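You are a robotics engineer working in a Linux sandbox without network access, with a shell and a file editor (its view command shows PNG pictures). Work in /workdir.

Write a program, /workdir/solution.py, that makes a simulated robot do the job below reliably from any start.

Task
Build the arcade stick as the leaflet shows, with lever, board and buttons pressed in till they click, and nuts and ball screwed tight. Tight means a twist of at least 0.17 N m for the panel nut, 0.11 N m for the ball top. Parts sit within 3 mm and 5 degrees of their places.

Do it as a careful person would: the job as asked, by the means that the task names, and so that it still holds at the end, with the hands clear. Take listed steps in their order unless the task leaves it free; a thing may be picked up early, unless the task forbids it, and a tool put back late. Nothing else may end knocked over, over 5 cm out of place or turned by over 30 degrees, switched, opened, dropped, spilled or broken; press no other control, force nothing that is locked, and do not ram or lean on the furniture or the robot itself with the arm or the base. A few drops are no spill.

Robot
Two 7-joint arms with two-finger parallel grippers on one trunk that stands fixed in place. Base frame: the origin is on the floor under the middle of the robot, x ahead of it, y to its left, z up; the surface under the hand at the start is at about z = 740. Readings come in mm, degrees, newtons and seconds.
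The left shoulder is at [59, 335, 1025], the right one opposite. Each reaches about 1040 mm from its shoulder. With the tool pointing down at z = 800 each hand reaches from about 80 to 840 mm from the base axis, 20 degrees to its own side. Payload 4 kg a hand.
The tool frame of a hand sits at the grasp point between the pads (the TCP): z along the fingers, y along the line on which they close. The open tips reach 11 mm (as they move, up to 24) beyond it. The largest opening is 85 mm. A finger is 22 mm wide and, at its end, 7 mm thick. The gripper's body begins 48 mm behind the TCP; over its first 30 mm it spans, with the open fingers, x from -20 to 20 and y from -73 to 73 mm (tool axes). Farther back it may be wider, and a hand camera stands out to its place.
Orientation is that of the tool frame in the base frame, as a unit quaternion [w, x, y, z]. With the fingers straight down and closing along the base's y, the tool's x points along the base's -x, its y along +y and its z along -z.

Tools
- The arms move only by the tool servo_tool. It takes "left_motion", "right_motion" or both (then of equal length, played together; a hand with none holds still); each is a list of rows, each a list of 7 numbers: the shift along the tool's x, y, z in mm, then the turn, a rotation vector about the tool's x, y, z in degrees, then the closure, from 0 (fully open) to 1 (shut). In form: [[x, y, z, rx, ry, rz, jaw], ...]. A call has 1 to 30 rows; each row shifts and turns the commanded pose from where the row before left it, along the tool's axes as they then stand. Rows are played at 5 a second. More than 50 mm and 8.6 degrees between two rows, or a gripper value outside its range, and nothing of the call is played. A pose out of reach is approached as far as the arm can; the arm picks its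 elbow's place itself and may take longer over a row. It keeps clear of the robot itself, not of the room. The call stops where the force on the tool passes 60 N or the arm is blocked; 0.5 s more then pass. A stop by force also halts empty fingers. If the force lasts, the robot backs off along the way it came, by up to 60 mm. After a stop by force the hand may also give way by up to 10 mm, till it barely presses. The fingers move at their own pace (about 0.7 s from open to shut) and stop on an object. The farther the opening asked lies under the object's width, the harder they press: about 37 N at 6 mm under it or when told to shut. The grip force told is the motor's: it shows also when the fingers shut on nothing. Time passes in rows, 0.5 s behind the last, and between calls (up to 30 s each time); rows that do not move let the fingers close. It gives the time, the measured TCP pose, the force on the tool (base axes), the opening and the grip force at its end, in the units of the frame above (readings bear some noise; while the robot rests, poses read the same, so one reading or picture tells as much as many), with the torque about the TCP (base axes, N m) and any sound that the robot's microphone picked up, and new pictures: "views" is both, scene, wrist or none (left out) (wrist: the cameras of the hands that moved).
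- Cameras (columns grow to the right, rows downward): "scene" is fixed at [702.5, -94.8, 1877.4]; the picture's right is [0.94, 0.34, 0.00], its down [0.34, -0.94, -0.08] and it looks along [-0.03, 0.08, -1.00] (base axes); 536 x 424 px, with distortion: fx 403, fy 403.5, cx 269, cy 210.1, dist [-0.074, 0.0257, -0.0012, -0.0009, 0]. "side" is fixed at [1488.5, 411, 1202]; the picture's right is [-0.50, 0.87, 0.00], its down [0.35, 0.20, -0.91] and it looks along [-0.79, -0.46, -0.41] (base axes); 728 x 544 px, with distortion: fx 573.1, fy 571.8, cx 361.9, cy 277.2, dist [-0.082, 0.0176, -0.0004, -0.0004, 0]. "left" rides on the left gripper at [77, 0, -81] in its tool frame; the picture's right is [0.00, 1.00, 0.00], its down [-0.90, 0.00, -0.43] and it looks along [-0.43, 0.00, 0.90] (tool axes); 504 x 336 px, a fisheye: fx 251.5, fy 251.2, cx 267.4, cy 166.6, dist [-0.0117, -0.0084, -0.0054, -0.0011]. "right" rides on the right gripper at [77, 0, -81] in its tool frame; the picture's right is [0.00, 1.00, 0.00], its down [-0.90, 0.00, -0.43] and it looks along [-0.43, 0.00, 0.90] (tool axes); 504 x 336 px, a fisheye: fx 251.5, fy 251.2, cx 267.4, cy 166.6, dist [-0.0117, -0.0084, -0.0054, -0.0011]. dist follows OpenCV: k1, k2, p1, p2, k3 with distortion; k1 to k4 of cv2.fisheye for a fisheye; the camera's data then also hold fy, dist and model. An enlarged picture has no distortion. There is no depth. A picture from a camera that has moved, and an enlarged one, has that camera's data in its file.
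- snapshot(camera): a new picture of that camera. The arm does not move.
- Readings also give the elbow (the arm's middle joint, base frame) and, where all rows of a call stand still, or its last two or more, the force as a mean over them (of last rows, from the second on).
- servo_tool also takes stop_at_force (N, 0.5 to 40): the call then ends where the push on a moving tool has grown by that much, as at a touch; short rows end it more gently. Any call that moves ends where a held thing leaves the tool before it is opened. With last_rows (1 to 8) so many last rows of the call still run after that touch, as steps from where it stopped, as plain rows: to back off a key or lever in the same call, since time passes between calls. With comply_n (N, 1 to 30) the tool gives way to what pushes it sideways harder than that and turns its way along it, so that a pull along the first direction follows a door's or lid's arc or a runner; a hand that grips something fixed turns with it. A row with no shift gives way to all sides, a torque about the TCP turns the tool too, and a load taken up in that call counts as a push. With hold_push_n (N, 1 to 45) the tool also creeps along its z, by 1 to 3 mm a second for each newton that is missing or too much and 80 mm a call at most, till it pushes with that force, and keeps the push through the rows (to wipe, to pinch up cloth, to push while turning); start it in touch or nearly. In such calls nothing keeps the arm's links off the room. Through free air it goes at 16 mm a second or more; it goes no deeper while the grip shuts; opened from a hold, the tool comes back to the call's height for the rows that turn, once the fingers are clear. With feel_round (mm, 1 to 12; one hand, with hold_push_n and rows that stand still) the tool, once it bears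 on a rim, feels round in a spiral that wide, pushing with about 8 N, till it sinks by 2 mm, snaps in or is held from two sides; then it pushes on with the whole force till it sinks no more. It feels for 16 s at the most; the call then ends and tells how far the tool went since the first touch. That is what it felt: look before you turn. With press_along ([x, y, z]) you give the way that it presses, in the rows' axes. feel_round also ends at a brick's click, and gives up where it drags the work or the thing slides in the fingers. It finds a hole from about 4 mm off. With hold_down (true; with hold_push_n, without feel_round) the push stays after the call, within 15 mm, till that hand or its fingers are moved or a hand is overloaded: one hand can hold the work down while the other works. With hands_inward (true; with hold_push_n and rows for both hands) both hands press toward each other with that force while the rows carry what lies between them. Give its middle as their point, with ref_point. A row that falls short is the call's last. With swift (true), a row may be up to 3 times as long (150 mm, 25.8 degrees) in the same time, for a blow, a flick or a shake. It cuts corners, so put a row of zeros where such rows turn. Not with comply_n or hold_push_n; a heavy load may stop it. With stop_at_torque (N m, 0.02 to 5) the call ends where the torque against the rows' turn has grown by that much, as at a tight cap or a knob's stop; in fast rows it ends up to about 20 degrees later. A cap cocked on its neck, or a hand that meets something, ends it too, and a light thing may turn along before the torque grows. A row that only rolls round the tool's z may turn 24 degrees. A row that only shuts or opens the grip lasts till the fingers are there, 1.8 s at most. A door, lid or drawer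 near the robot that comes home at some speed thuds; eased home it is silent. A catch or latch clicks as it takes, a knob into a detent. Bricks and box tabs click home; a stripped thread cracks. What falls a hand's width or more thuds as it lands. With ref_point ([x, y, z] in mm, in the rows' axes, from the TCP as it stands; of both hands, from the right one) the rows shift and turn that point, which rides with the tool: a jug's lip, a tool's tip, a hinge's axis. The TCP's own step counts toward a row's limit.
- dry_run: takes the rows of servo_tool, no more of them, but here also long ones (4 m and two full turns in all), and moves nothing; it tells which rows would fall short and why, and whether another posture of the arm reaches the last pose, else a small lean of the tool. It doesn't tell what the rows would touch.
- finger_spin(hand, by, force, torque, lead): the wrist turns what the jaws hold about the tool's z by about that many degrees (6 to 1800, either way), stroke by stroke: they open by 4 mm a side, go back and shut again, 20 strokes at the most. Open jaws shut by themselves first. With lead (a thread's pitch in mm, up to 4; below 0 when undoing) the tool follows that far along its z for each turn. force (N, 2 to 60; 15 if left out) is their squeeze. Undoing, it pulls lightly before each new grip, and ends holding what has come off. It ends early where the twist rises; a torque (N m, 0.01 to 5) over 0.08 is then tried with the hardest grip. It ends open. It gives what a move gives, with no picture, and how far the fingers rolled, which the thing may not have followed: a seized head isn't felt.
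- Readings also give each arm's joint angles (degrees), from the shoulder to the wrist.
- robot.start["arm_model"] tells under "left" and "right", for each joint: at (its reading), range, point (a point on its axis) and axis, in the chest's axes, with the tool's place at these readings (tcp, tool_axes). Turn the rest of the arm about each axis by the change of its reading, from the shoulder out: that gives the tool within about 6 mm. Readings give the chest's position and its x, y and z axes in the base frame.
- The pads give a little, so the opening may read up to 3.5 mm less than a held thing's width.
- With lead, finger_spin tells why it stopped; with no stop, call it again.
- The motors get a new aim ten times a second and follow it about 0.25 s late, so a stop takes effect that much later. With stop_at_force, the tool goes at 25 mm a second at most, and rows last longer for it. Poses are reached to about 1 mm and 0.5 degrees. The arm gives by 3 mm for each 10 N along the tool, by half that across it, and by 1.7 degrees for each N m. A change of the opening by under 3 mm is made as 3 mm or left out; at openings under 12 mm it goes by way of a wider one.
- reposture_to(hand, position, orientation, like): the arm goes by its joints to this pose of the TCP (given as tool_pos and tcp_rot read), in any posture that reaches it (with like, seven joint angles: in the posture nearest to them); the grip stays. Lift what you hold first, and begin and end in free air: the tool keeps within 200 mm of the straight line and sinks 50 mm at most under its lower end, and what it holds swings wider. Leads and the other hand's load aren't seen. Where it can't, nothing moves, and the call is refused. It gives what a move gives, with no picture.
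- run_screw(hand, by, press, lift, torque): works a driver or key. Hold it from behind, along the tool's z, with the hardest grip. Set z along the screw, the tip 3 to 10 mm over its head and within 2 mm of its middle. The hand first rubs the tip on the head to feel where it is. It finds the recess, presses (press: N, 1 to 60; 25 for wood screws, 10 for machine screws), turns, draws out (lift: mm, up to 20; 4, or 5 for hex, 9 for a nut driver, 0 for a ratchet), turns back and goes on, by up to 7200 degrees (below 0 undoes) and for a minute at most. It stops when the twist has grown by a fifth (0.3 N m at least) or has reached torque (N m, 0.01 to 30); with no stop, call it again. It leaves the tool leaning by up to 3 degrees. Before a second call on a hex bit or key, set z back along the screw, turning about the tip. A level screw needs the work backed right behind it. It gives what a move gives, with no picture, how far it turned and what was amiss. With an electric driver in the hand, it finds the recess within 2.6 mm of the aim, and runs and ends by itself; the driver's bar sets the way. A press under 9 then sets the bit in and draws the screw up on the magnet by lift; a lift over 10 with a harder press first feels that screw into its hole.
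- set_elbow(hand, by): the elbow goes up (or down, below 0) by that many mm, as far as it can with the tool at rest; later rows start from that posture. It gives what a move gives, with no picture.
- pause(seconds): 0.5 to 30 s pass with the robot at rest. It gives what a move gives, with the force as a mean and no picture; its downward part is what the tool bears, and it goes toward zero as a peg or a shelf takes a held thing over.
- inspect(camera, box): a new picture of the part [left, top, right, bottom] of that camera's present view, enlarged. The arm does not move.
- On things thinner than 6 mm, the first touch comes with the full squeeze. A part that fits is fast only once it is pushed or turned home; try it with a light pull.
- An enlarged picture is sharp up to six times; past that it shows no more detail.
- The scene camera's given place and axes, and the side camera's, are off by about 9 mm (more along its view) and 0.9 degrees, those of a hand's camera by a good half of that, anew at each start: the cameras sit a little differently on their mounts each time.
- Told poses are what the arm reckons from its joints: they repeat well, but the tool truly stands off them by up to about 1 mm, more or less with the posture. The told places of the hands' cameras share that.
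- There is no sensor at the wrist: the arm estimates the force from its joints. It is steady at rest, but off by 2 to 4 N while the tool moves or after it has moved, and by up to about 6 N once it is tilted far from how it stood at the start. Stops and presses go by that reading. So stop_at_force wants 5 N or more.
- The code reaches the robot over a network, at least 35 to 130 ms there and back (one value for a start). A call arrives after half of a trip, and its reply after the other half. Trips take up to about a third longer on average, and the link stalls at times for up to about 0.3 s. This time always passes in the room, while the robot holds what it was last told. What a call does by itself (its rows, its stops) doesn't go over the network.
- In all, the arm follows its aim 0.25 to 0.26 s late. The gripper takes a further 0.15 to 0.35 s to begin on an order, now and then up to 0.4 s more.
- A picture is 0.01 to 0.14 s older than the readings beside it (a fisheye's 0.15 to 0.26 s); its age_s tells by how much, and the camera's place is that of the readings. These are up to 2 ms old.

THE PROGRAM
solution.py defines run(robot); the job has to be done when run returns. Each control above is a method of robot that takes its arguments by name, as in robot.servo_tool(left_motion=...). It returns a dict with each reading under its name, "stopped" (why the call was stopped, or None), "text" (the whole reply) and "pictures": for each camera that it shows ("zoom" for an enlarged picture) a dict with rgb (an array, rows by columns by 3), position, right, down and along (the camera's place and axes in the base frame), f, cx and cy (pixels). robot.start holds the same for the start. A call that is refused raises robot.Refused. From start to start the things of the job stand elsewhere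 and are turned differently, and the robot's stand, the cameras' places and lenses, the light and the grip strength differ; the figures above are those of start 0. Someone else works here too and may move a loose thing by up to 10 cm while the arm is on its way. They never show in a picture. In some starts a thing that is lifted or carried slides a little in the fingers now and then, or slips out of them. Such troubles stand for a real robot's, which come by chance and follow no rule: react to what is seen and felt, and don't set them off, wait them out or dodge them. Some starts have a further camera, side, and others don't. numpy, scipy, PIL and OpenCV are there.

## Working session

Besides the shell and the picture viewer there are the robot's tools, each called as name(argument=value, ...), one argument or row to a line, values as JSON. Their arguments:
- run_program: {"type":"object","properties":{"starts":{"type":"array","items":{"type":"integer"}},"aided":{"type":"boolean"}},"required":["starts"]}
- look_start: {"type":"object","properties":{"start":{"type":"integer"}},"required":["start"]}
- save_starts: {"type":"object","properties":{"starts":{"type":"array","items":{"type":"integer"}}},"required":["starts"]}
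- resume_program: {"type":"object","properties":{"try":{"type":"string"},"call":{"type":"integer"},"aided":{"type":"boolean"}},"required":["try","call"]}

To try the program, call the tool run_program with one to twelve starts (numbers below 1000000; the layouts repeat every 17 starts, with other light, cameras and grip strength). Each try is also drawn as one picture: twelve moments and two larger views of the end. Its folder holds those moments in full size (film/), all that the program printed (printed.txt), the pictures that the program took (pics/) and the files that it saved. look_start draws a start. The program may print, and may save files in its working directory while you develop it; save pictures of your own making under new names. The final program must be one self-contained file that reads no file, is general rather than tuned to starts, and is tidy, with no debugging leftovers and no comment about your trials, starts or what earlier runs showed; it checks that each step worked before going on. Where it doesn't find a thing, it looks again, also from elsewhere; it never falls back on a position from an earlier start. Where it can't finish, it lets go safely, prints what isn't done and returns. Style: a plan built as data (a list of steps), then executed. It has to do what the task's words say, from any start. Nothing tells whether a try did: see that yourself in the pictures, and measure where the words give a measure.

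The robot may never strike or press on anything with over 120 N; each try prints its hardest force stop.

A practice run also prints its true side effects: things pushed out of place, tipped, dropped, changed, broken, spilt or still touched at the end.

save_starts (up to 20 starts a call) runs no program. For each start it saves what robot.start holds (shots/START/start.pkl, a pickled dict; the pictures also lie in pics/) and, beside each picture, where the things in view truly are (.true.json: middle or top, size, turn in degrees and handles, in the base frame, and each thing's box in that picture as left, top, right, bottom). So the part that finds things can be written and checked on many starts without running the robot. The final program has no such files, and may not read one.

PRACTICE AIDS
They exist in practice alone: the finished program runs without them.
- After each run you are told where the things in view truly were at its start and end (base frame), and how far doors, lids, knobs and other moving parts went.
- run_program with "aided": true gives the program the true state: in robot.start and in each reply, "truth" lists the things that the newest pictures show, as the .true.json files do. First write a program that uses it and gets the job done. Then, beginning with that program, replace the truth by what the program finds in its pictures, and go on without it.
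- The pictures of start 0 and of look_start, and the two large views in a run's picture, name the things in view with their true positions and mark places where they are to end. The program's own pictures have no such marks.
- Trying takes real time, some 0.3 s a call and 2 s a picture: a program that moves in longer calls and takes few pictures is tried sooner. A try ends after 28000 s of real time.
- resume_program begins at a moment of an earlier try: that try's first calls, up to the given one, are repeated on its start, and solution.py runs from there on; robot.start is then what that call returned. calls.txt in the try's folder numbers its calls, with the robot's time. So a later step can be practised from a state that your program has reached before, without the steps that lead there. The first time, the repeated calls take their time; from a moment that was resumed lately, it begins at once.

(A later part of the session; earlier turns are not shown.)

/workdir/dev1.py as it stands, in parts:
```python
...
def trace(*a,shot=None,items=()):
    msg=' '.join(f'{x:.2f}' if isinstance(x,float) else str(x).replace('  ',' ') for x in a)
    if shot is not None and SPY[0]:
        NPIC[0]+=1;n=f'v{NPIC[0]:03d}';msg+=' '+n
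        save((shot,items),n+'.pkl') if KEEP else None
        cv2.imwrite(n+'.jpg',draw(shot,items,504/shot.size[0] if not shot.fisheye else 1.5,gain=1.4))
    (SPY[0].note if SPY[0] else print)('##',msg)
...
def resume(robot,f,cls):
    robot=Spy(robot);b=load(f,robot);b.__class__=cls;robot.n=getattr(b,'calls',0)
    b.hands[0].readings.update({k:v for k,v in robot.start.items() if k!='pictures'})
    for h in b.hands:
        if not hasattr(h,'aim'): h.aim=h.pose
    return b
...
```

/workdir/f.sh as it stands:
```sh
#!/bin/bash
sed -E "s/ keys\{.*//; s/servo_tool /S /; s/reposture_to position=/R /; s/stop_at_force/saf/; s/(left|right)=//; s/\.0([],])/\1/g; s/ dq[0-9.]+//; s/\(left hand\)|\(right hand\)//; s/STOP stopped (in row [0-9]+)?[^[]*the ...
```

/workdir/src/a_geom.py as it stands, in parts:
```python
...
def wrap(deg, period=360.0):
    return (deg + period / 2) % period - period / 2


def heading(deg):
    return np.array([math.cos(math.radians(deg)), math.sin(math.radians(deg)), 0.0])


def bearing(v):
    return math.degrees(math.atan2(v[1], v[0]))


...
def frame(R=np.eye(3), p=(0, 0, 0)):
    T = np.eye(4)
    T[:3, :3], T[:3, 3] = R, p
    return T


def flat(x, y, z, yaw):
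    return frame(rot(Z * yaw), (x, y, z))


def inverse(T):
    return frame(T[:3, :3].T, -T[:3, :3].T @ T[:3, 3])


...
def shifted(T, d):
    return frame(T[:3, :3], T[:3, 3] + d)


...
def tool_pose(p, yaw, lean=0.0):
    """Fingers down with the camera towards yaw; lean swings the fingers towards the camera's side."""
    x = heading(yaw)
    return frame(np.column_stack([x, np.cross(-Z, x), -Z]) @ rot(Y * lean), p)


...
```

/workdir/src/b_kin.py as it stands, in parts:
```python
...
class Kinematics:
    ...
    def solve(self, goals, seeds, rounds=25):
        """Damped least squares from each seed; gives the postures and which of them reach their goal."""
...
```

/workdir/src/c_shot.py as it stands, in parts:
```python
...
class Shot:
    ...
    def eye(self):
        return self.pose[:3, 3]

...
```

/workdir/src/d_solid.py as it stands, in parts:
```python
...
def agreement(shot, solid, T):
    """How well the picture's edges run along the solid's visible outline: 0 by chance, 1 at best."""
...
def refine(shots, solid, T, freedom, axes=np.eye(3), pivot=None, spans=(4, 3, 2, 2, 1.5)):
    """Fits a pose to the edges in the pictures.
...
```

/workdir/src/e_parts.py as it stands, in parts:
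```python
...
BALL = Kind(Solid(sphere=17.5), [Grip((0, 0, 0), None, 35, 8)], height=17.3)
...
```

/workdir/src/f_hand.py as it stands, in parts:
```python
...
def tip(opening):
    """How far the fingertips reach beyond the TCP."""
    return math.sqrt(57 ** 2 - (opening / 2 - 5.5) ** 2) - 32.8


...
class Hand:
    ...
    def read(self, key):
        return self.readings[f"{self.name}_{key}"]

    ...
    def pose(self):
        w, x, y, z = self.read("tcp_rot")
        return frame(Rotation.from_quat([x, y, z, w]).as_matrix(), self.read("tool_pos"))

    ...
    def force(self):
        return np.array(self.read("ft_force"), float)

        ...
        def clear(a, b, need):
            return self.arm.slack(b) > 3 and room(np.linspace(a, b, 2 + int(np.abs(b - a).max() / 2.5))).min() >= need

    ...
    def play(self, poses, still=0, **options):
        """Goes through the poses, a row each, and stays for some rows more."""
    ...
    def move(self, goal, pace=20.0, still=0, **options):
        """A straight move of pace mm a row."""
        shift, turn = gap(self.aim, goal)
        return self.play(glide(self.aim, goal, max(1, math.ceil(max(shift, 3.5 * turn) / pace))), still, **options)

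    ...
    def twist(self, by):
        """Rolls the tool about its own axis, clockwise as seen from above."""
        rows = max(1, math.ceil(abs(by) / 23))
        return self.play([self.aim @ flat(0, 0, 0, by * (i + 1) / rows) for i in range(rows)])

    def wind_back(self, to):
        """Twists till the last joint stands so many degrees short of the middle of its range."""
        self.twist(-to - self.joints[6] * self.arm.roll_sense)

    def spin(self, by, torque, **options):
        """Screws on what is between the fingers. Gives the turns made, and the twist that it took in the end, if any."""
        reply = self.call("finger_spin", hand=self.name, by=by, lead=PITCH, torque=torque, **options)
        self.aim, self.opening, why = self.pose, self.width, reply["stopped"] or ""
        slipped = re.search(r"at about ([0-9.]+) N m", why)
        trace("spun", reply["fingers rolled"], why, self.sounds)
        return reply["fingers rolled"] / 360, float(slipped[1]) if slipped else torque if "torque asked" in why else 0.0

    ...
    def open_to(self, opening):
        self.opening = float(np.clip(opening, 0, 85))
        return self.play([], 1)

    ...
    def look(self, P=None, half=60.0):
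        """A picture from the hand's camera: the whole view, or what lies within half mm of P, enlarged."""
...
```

```bash
cd /workdir && for r in 024 025 027 028 029 030 031 032 033 036 037 040; do echo "== $r"; grep -v "^##" runs/${r}_start3/log.txt | grep -A4 "heard: pop" | sed -E "s/STOP.*\['heard/ ['heard/; s/, 'fingers.*//; s/ M\[[^]]*\]//; s/ -> r//" | ./f.sh 150 | awk '{print} /snap/{skip=1}' | head -16; done 2>/dev/null | cut -c1-135 | head -130
```

```text
== 024
862 t1770.0 S 5r[-0.1,-0,12,0,0,0]j1.00 saf=7 [668,-102.1,863.1] F[-1.5,0.1,0.8] w34.3 g38.4  ['heard: pop']
863 t1836.3 finger_spin by=1080 lead=1.0 torque=0.2 [666.1,-102.2,863.8] F[1,-1,-1.1] w50.3 g0.0  ['fingers rolled: 920.0', 'strokes: 6
864 t1837.0 S 1r[-1.7,-0.6,4,0,0,0]j0.41 [668,-102.6,859.4] F[0.9,0.4,0.8] w50.3 g0.0  
865 t1892.1 finger_spin by=1080 lead=1.0 torque=0.2 [667.6,-102,860] F[-0.3,-0.3,-0.1] w49.3 g0.1 STOP the twist at the wrist rose to t
866 t1892.8 S 1r[0,0,0,0,0,0]j0.42 [667.6,-102,860] F[-0.2,-0.6,0] w49.3 g0.1  
== 025
811 t1640.3 S 5r[-0,0,1,0,0,0]j1.00 [668.6,-101.9,862.2] F[-1,-1,0.6] w34.3 g38.9  ['heard: pop']
812 tNone snapshot camera=scene pic35
813 tNone snapshot camera=right pic36
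814 t1641.9 S 5r[-0,0,1,0,0,0]j1.00 [668.6,-101.8,862.1] F[-0.9,-0.9,1.3] w34.3 g38.6  
815 tNone snapshot camera=scene pic37
== 027
799 t1643.0 S 5r[-0,0,0.5,0,0,-0]j1.00 [668.4,-102,862.6] F[0,-1,3.3] w34.3 g38.3  ['heard: pop']
800 tNone snapshot camera=scene pic21
801 tNone snapshot camera=right pic22
802 t1645.7 S 10r[0,0,0,0,0,0]j1.00 hold_push_n=10 [668.7,-101.4,862.6] F[-1.6,-1.5,9] w34.3 g38.9  
803 tNone snapshot camera=scene pic23
== 028
796 t1641.3 finger_spin by=1080 lead=1.0 torque=0.2 [668.6,-102,861.7] F[1.2,0.7,-0.2] w34.0 g39.3  ['heard: pop'
797 tNone snapshot camera=scene pic7
798 tNone snapshot camera=right pic8
799 t1642.2 S 1r[0,0,0,0,0,0]j1.00 [668.6,-102.1,861.7] F[1.1,0.7,-0.1] w34.0 g38.8  
800 t1643.5 S 4r[0,0,0,0,0,0]j1.00 [668.7,-102.1,861.7] F[1.1,0.5,-0.2] w34.0 g38.7  
== 029
840 t1690.8 S 3r[0,0,0,0,-0,30]j1.00 hold_push_n=10 [668.8,-102,862.2] F[-2.8,-1.2,10.1] w34.3 g39.1  ['heard: pop']
841 t1692.1 S 4r[0,0,0,0,0,0]j1.00 [668.9,-102,862.2] F[-2.9,-1.2,10.2] w34.3 g38.6  
842 t1693.5 S 3r[0,0,0,-0,-0,30]j1.00 hold_push_n=10 [668.8,-102.1,861.9] F[-1.8,-1.8,9.8] w34.3 g38.7  
843 t1694.8 S 4r[0,0,0,0,0,0]j1.00 [668.8,-102.1,861.9] F[-1.6,-1.6,10] w34.3 g38.6  
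844 t1696.9 S 8r[0,0,0,0,0,0]j1.00 hold_push_n=1 [668.5,-101.9,862] F[1,-0.7,0.8] w34.3 g38.6  
== 030
793 t1639.6 finger_spin by=140 lead=1.0 force=6 [668.3,-101.8,861.7] F[-0.5,-1.3,0.6] w34.0 g39.3  ['heard: pop'
794 t1640.9 S 4r[0,0,0,0,0,0]j0.60 [668.3,-101.6,861.8] F[0.1,-0.9,0.7] w34.0 g0.3  ['heard: snap']
795 tNone snapshot camera=scene pic5
796 tNone snapshot camera=right pic6
797 t1645.4 finger_spin by=180 lead=1.0 torque=0.2 [668.1,-102,862] F[0.8,0.3,0.9] w34.0 g32.3  ['heard: pop'
798 t1647.2 S 4r[0,0,0,0,0,0]j0.60 [668.3,-102.1,862.1] F[1,0.6,0.7] w34.3 g0.8  ['heard: snap']
799 t1648.2 S 1r[0,0,0,0,0,0]j0.46 [668.2,-102.2,862] F[1,0,0.6] w46.2 g0.0  
800 t1649.5 S 4r[0,0,0,0,0,0]j0.46 [668.3,-102.1,862.1] F[0.9,-0.1,0.5] w46.2 g0.0  
801 tNone snapshot camera=scene pic7
--
815 t1663.4 S 1r[0,0.8,0,0,0,0]j0.46 [665,-112.8,861.8] F[0,1.1,0.9] w46.2 g0.3  ['heard: pop']
816 t1664.8 S 4r[0,0,0,0,0,0]j0.46 [665,-112.6,861.8] F[0.1,1.1,1.2] w46.2 g0.1  
817 t1666.5 S 6r[0,-10.5,0,0,0,0]j0.46 [668.5,-102,862.4] F[-0.7,-0.8,-0.3] w46.2 g0.0  
818 t1667.9 S 4r[0,0,0,0,0,0]j0.46 [668.6,-102.4,862.5] F[-0.6,-0.7,-0.5] w46.2 g0.1  
819 tNone snapshot camera=scene pic9
== 031
801 t1665.1 finger_spin by=360 lead=1.0 force=6 [668.5,-101,860.8] F[0.5,-1.1,0.3] w34.0 g38.6  ['heard: pop'
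802 t1667.0 S 4r[0,0,0,0,0,0]j0.60 [668.6,-100.9,860.9] F[0.4,-0.8,-0.6] w34.0 g0.5  ['heard: snap']
803 t1668.3 S 1r[0,0,0,0,0,0]j0.46 [668.6,-100.9,860.9] F[0.3,-0.6,-0.4] w45.9 g0.0  
804 t1669.7 S 4r[0,0,0,0,0,0]j0.46 [668.6,-100.9,860.9] F[0.3,-0.4,-0.7] w45.9 g0.2  
805 t1702.2 finger_spin by=360 lead=1.0 force=6 [668.2,-101.2,860.5] F[1.1,0.2,0.2] w49.3 g0.0  ['fingers rolled: 360.0', 'strokes: 3']
== 032
803 t1684.2 finger_spin by=360 lead=1.0 force=3 torque=0.2 [668,-101.7,859.9] F[-1.6,-0.1,0.6] w33.7 g38.7  ['heard: pop'
804 t1686.0 S 4r[0,0,0,0,0,0]j0.60 [668.4,-102,860.2] F[-0.3,-0.4,1.5] w33.7 g0.4  ['heard: snap']
805 t1687.2 S 1r[0,0,0,0,0,0]j0.41 [668.3,-102,860.1] F[-1.2,-0.3,1.1] w49.6 g0.1  
806 t1688.5 S 4r[0,0,0,0,0,0]j0.41 [668.4,-101.9,860.2] F[-1.1,-0.1,0.9] w49.6 g0.1  
807 t1689.3 S 1r[-0.1,0.1,0.1,-0.1,0.2,-0]j0.41 [668.3,-102,860.2] F[-1.2,-0.3,1] w49.6 g0.0  
--
814 t1774.2 finger_spin by=360 lead=1.0 force=3 torque=0.2 [667.7,-101.6,858] F[-0.8,0.2,1.7] w33.7 g38.7  ['heard: pop'
815 t1776.1 S 4r[0,0,0,0,0,0]j0.60 [667.9,-102.5,858.1] F[0.3,-0.8,1.4] w34.3 g0.4  ['heard: snap']
816 t1777.2 S 1r[0,0,0,0,0,0]j0.41 [667.9,-102.5,858.1] F[-0.1,-0.6,1.3] w50.3 g0.0  
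817 t1778.5 S 4r[0,0,0,0,0,0]j0.41 [667.9,-102.4,858.1] F[0,-0.7,1.4] w50.3 g0.0  
818 t1779.3 S 1r[0.2,-0.2,0.2,-0.5,-0.2,0]j0.41 [667.9,-102.5,858.1] F[0,-0.6,1.2] w50.3 g0.0  
--
832 t1818.6 S 1r[-0,1,0,0,0,0]j0.46 [672,-113.9,859.1] F[0,-1.5,2] w46.2 g0.3  ['heard: pop']
833 t1819.9 S 4r[0,0,0,0,0,0]j0.46 [671.4,-113.4,858.3] F[0.4,-1.6,2.8] w46.2 g0.0  
834 t1821.9 S 7r[0,-12,-0,0,0,0]j0.46 [667.6,-102,858.3] F[0.9,-1.1,0.4] w46.2 g0.0  
835 t1823.2 S 4r[0,0,0,0,0,0]j0.46 [667.8,-102.4,858.3] F[1,-1.2,0.4] w46.2 g0.0  
== 033
878 t1715.1 finger_spin by=60 lead=1.0 force=6 torque=0.2 [667.4,-102.6,862.5] F[-0.3,-0.5,1.3] w34.3 g38.9  ['heard: pop'
879 t1716.5 S 4r[0,0,0,0,0,0]j0.60 [667.3,-102.2,862.5] F[0.1,0.7,1.5] w34.3 g0.8  ['heard: snap']
880 t1717.6 S 1r[0,0,0,0,0,0]j0.41 [667.3,-102.2,862.5] F[0,0.4,1.3] w50.3 g0.0  
881 t1719.0 S 4r[0,0,0,0,0,0]j0.41 [667.3,-102.2,862.5] F[-0.2,0.4,1.2] w50.3 g0.1  
882 t1719.7 S 1r[-0.1,0.1,0.7,0,-0.1,-0]j0.41 [667.3,-102.1,861.3] F[0.9,1,1.9] w50.3 g0.0  
--
911 t1912.1 finger_spin by=60 lead=1.0 force=6 torque=0.2 [667.2,-102.2,860.2] F[0.8,-0.6,-0.4] w34.7 g38.8  ['heard: pop'
912 t1914.0 S 4r[0,0,0,0,0,0]j0.59 [667.2,-101.8,860] F[0.2,0.3,-0.2] w34.7 g0.5  
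913 t1915.1 S 1r[0,0,0,0,0,0]j0.41 [667.1,-101.9,860] F[-0.1,0.2,0.1] w49.6 g0.0  
914 t1916.4 S 4r[0,0,0,0,0,0]j0.41 [667.2,-101.9,860] F[0,0.1,0] w49.6 g0.1  
915 t1917.2 S 1r[0.5,-0.2,0.9,0,0,0]j0.41 [667.6,-102.7,859.1] F[0.1,0.9,1] w49.6 g0.1  
== 036
796 t1642.7 S 14r[-0,-0,0.9,0,0,320]j0.61 stop_at_torque=0.2 [666.9,-102.9,862] F[2.1,-0.5,0.3] w33.7 g0.2  ['right hand out of reach, 
797 t1643.8 S 1r[0,0,0,0,0,0]j0.54 [667,-102.8,863] F[1.4,-0.8,0.7] w39.4 g0.1  
798 t1644.7 S 1r[0,0,0,0,0,-15.3]j0.54 [667,-102.7,861.8] F[0.5,-0.9,0.5] w39.4 g0.0  
799 t1645.6 S 2r[0,0,0,-0,0,0]j0.54 [667.1,-102.6,862.2] F[0.5,-0.5,0.3] w39.4 g0.0  
800 t1646.8 S 1r[0,0,0,0,0,0]j0.57 [667,-102.6,862.1] F[0.5,-0.3,0.2] w36.7 g0.2  
== 037
832 t1734.6 S 14r[-0,-0,0.9,0,-0,320]j0.61 [667.9,-102.2,859.9] F[1.5,2.6,3] w34.7 g15.1  ['heard: pop']
833 t1735.8 S 1r[0,0,0,0,0,0]j0.54 [667.7,-102.5,858.7] F[1.7,-1,1.5] w39.1 g0.1  
834 t1740.5 S 12r[0,0,0,-0,0,-269.3]j0.54 [668,-103,858.8] F[0.5,1.6,-0.2] w39.1 g0.0  
835 t1741.4 S 2r[0,-0,0,0,0,0]j0.54 [667.8,-102.7,859] F[0.6,1.5,0.4] w39.1 g0.1  
836 t1742.7 S 1r[0,0,0,0,0,0]j0.57 [667.9,-102.6,858.3] F[0.1,1.1,0.9] w36.4 g0.1  
== 040
873 t1814.6 S 23r[0,0,0,-0,0,45]j0.64 stop_at_torque=0.4 [667.9,-102,858.6] F[0.8,-0.1,0.9] w34.7 g17.9  ['heard: pop', 'stopped in row
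874 t1817.1 S 10r[0,0,0,0,0,-20]j0.64 [668.1,-101.6,858.6] F[-0.5,0.6,0.9] w34.7 g17.8  
875 t1818.6 S 1r[0,0,0,0,0,0]j0.54 [668.1,-101.6,858.7] F[-0.6,0.4,1.1] w39.1 g0.1  ['heard: snap']
876 t1819.7 S 2r[0,0,0,-0,-0,35.1]j0.54 [668,-101.4,858.7] F[0.9,-0.2,1.1] w39.1 g0.0  
877 t1820.7 S 2r[0.2,0.5,0.4,-0.1,0.2,-0]j0.54 [667.5,-102.2,858.8] F[1.6,0.8,0.1] w39.1 g0.1  
--
880 t1828.8 S 23r[0,0,0,-0,-0,45]j0.64 stop_at_torque=0.4 [667.9,-101.9,858.6] F[0.4,-0.4,0.4] w33.7 g16.5  ['heard: pop', 'stopped in 
881 t1831.3 S 10r[0,0,0,0,-0,-20]j0.64 [668.1,-101.8,858.6] F[0.8,1.4,1.3] w33.7 g16.8  
882 t1832.5 S 1r[0,0,0,0,0,0]j0.54 [668,-101.8,858.6] F[0.4,1.2,1.4] w39.4 g0.1  ['heard: snap']
883 t1833.3 S 1r[0,0,0,-0,-0,17.1]j0.54 [667.2,-101.9,858.4] F[-0.5,-0.7,1.6] w39.4 g0.1  
884 t1834.2 S 2r[0.5,0.4,0.4,-0.2,0.1,-0]j0.54 [667.3,-101.8,858.9] F[-0.5,-0.7,1.5] w39.4 g0.0  
--
1004 t2093.2 S 1r[0,1.5,0,0,-0,0]j0.46 [667.6,-113.7,857.6] F[1,2.1,1.1] w45.9 g0.8  ['heard: pop']
1005 t2094.3 S 3r[0,0,0,0,0,0]j0.46 [667.2,-113.2,857.1] F[0.7,1.7,1.2] w45.9 g0.1  
1006 t2096.1 S 6r[0,-10.5,0,0,-0,0]j0.46 [667.5,-102.1,857.3] F[0.9,-0.4,-1] w45.9 g0.1  
1007 t2097.2 S 3r[0,0,0,0,0,0]j0.46 [667.6,-102.4,857.4] F[0.9,-0.3,-0.8] w45.9 g0.0  
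```

```bash
cd /workdir && cp solution.py tmp/solution_045.py && grep "checkpoint s1[789]" runs/045_start45/log.txt; grep -n "^88[6-9]\|^89[0-4]" runs/045_start45/calls.txt | cut -c1-120
cat > solution.py <<'EOF'
exec(open('/workdir/dev1.py').read())
def run(robot):
    b=resume(robot,'/workdir/runs/045_start45/s19.pkl',Builder);b.robot.n=893
    h=b.hands[0];h.load=None;h.aim=h.pose;h.opening=49.3;h.parked=False;h.sounds=[]
    C=np.array([628.75,347.1,858.6])
    def n(label,still=2):
        still and h.play([],still);trace(label,h.pose[:3,3]-C,h.force,h.width,h.read('grip_force'),h.sounds);s=list(h.sounds);h.sounds.clear();return s
    def tr(label):
        o={}
        for c in ('left',):
            r=b.robot.snapshot(camera=c);o.update({t['name'][:5]:(t['centre'],t['foot_top_z'],t['tilt'],t['yaw']) for t in r['truth'] if t['name'] in('lever unit','shaft sleeve','arcade stick case','dust cover')})
        trace(label,o)
    def at(z,d=0): return tool_pose(C+Z*z+d,bearing(h.aim[:3,0]))
    def press():
        h.move(at(47));h.open_to(0);h.sounds.clear();h.press(at(26),1);s=n('pressed');h.move(at(47));h.open_to(49);h.move(at(0),8);tr('after');return s
    def lift(by):
        h.move(at(0),2);h.open_to(38);h.open_to(34);h.open_to(0);n('gripped');z0=h.pose[2,3];rest=h.force
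        for _ in range(12):
            if h.pose[2,3]-z0>by or (h.force-rest)[2]<-14: break
            h.move(shifted(h.aim,Z*1.5),1.5,2);n('lift',0)
        tr('lifted')
        h.move(at(0),1.5,2);s=n('lowered',0)
        h.open_to(49);s+=n('open');tr('let go');return s
    tr('start')
    for by in (3,7):
        s=lift(by)
        if 'snap' not in s: s=press()
        if 'snap' in s: break
    trace('RESULT',by,s)
    h.move(at(60))
EOF
```

```text
## checkpoint s17 779
## checkpoint s18 806
## checkpoint s19 831
886:886 1867.9 s servo_tool
887:887 1873.2 s servo_tool
888:888 1874.5 s servo_tool
889:889 1878.7 s servo_tool
890:890 1879.7 s servo_tool
891:891 1881.0 s servo_tool
892:892 1892.9 s finger_spin
893:893 1893.7 s servo_tool
894:894 1895.5 s servo_tool
```

resume_program(
  try="045_start45",
  call=893,
  aided=true,
)

```text
start 45: the program ran to its end; ended at 1992 s after 72 calls; force stops 0; side effects: none; picture: runs/046_start45/film.png
truly, at the start (base frame, mm): arcade stick case middle [708.0, 97.0, 773.0], turned -77.0 degrees; top panel middle [1013.0, 148.0, 754.0], turned -152.0 degrees; shaft sleeve middle [439.0, -188.0, 760.0], turned -68.0 degrees; dust cover middle [387.0, 206.0, 746.0], turned -82.0 degrees; lever unit middle [1028.0, -59.0, 766.0], turned -163.0 degrees; encoder board middle [890.0, -39.0, 746.0], turned 87.0 degrees; arcade button middle [367.0, -156.0, 757.0], turned 178.0 degrees; arcade button middle [417.0, 64.0, 757.0], turned -13.0 degrees; arcade button middle [397.0, -39.0, 757.0], turned 117.0 degrees; arcade button middle [656.0, 348.0, 757.0], turned 162.0 degrees; arcade button middle [476.0, 255.0, 757.0], turned 5.0 degrees; arcade button middle [491.0, 180.0, 757.0], turned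 150.0 degrees; arcade button middle [304.0, -47.0, 757.0], turned -93.0 degrees; arcade button middle [409.0, 267.0, 757.0], turned 10.0 degrees; small button middle [543.0, -51.0, 753.0], turned -46.0 degrees; small button middle [542.0, 30.0, 753.0], turned -61.0 degrees
truly, at the end (base frame, mm): arcade stick case middle [648.0, 263.0, 773.0], turned -93.0 degrees; top panel middle [648.0, 264.0, 792.0], turned -93.0 degrees; shaft sleeve middle [629.0, 347.0, 806.0], turned 25.0 degrees; dust cover middle [628.0, 347.0, 800.0], turned -16.0 degrees; lever unit middle [628.0, 347.0, 793.0], turned -93.0 degrees; encoder board middle [693.0, 331.0, 760.0], turned 87.0 degrees; arcade button middle [632.0, 285.0, 785.0], turned -35.0 degrees; arcade button middle [592.0, 287.0, 785.0], turned 41.0 degrees; arcade button middle [643.0, 245.0, 785.0], turned 84.0 degrees; arcade button middle [603.0, 247.0, 785.0], turned -139.0 degrees; arcade button middle [601.0, 209.0, 785.0], turned -30.0 degrees; arcade button middle [641.0, 206.0, 785.0], turned 175.0 degrees; arcade button middle [632.0, 168.0, 785.0], turned -95.0 degrees; arcade button middle [592.0, 170.0, 785.0], turned 6.0 degrees; small button middle [701.0, 203.0, 785.0], turned -67.0 degrees; small button middle [703.0, 242.0, 785.0], turned 113.0 degrees
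```

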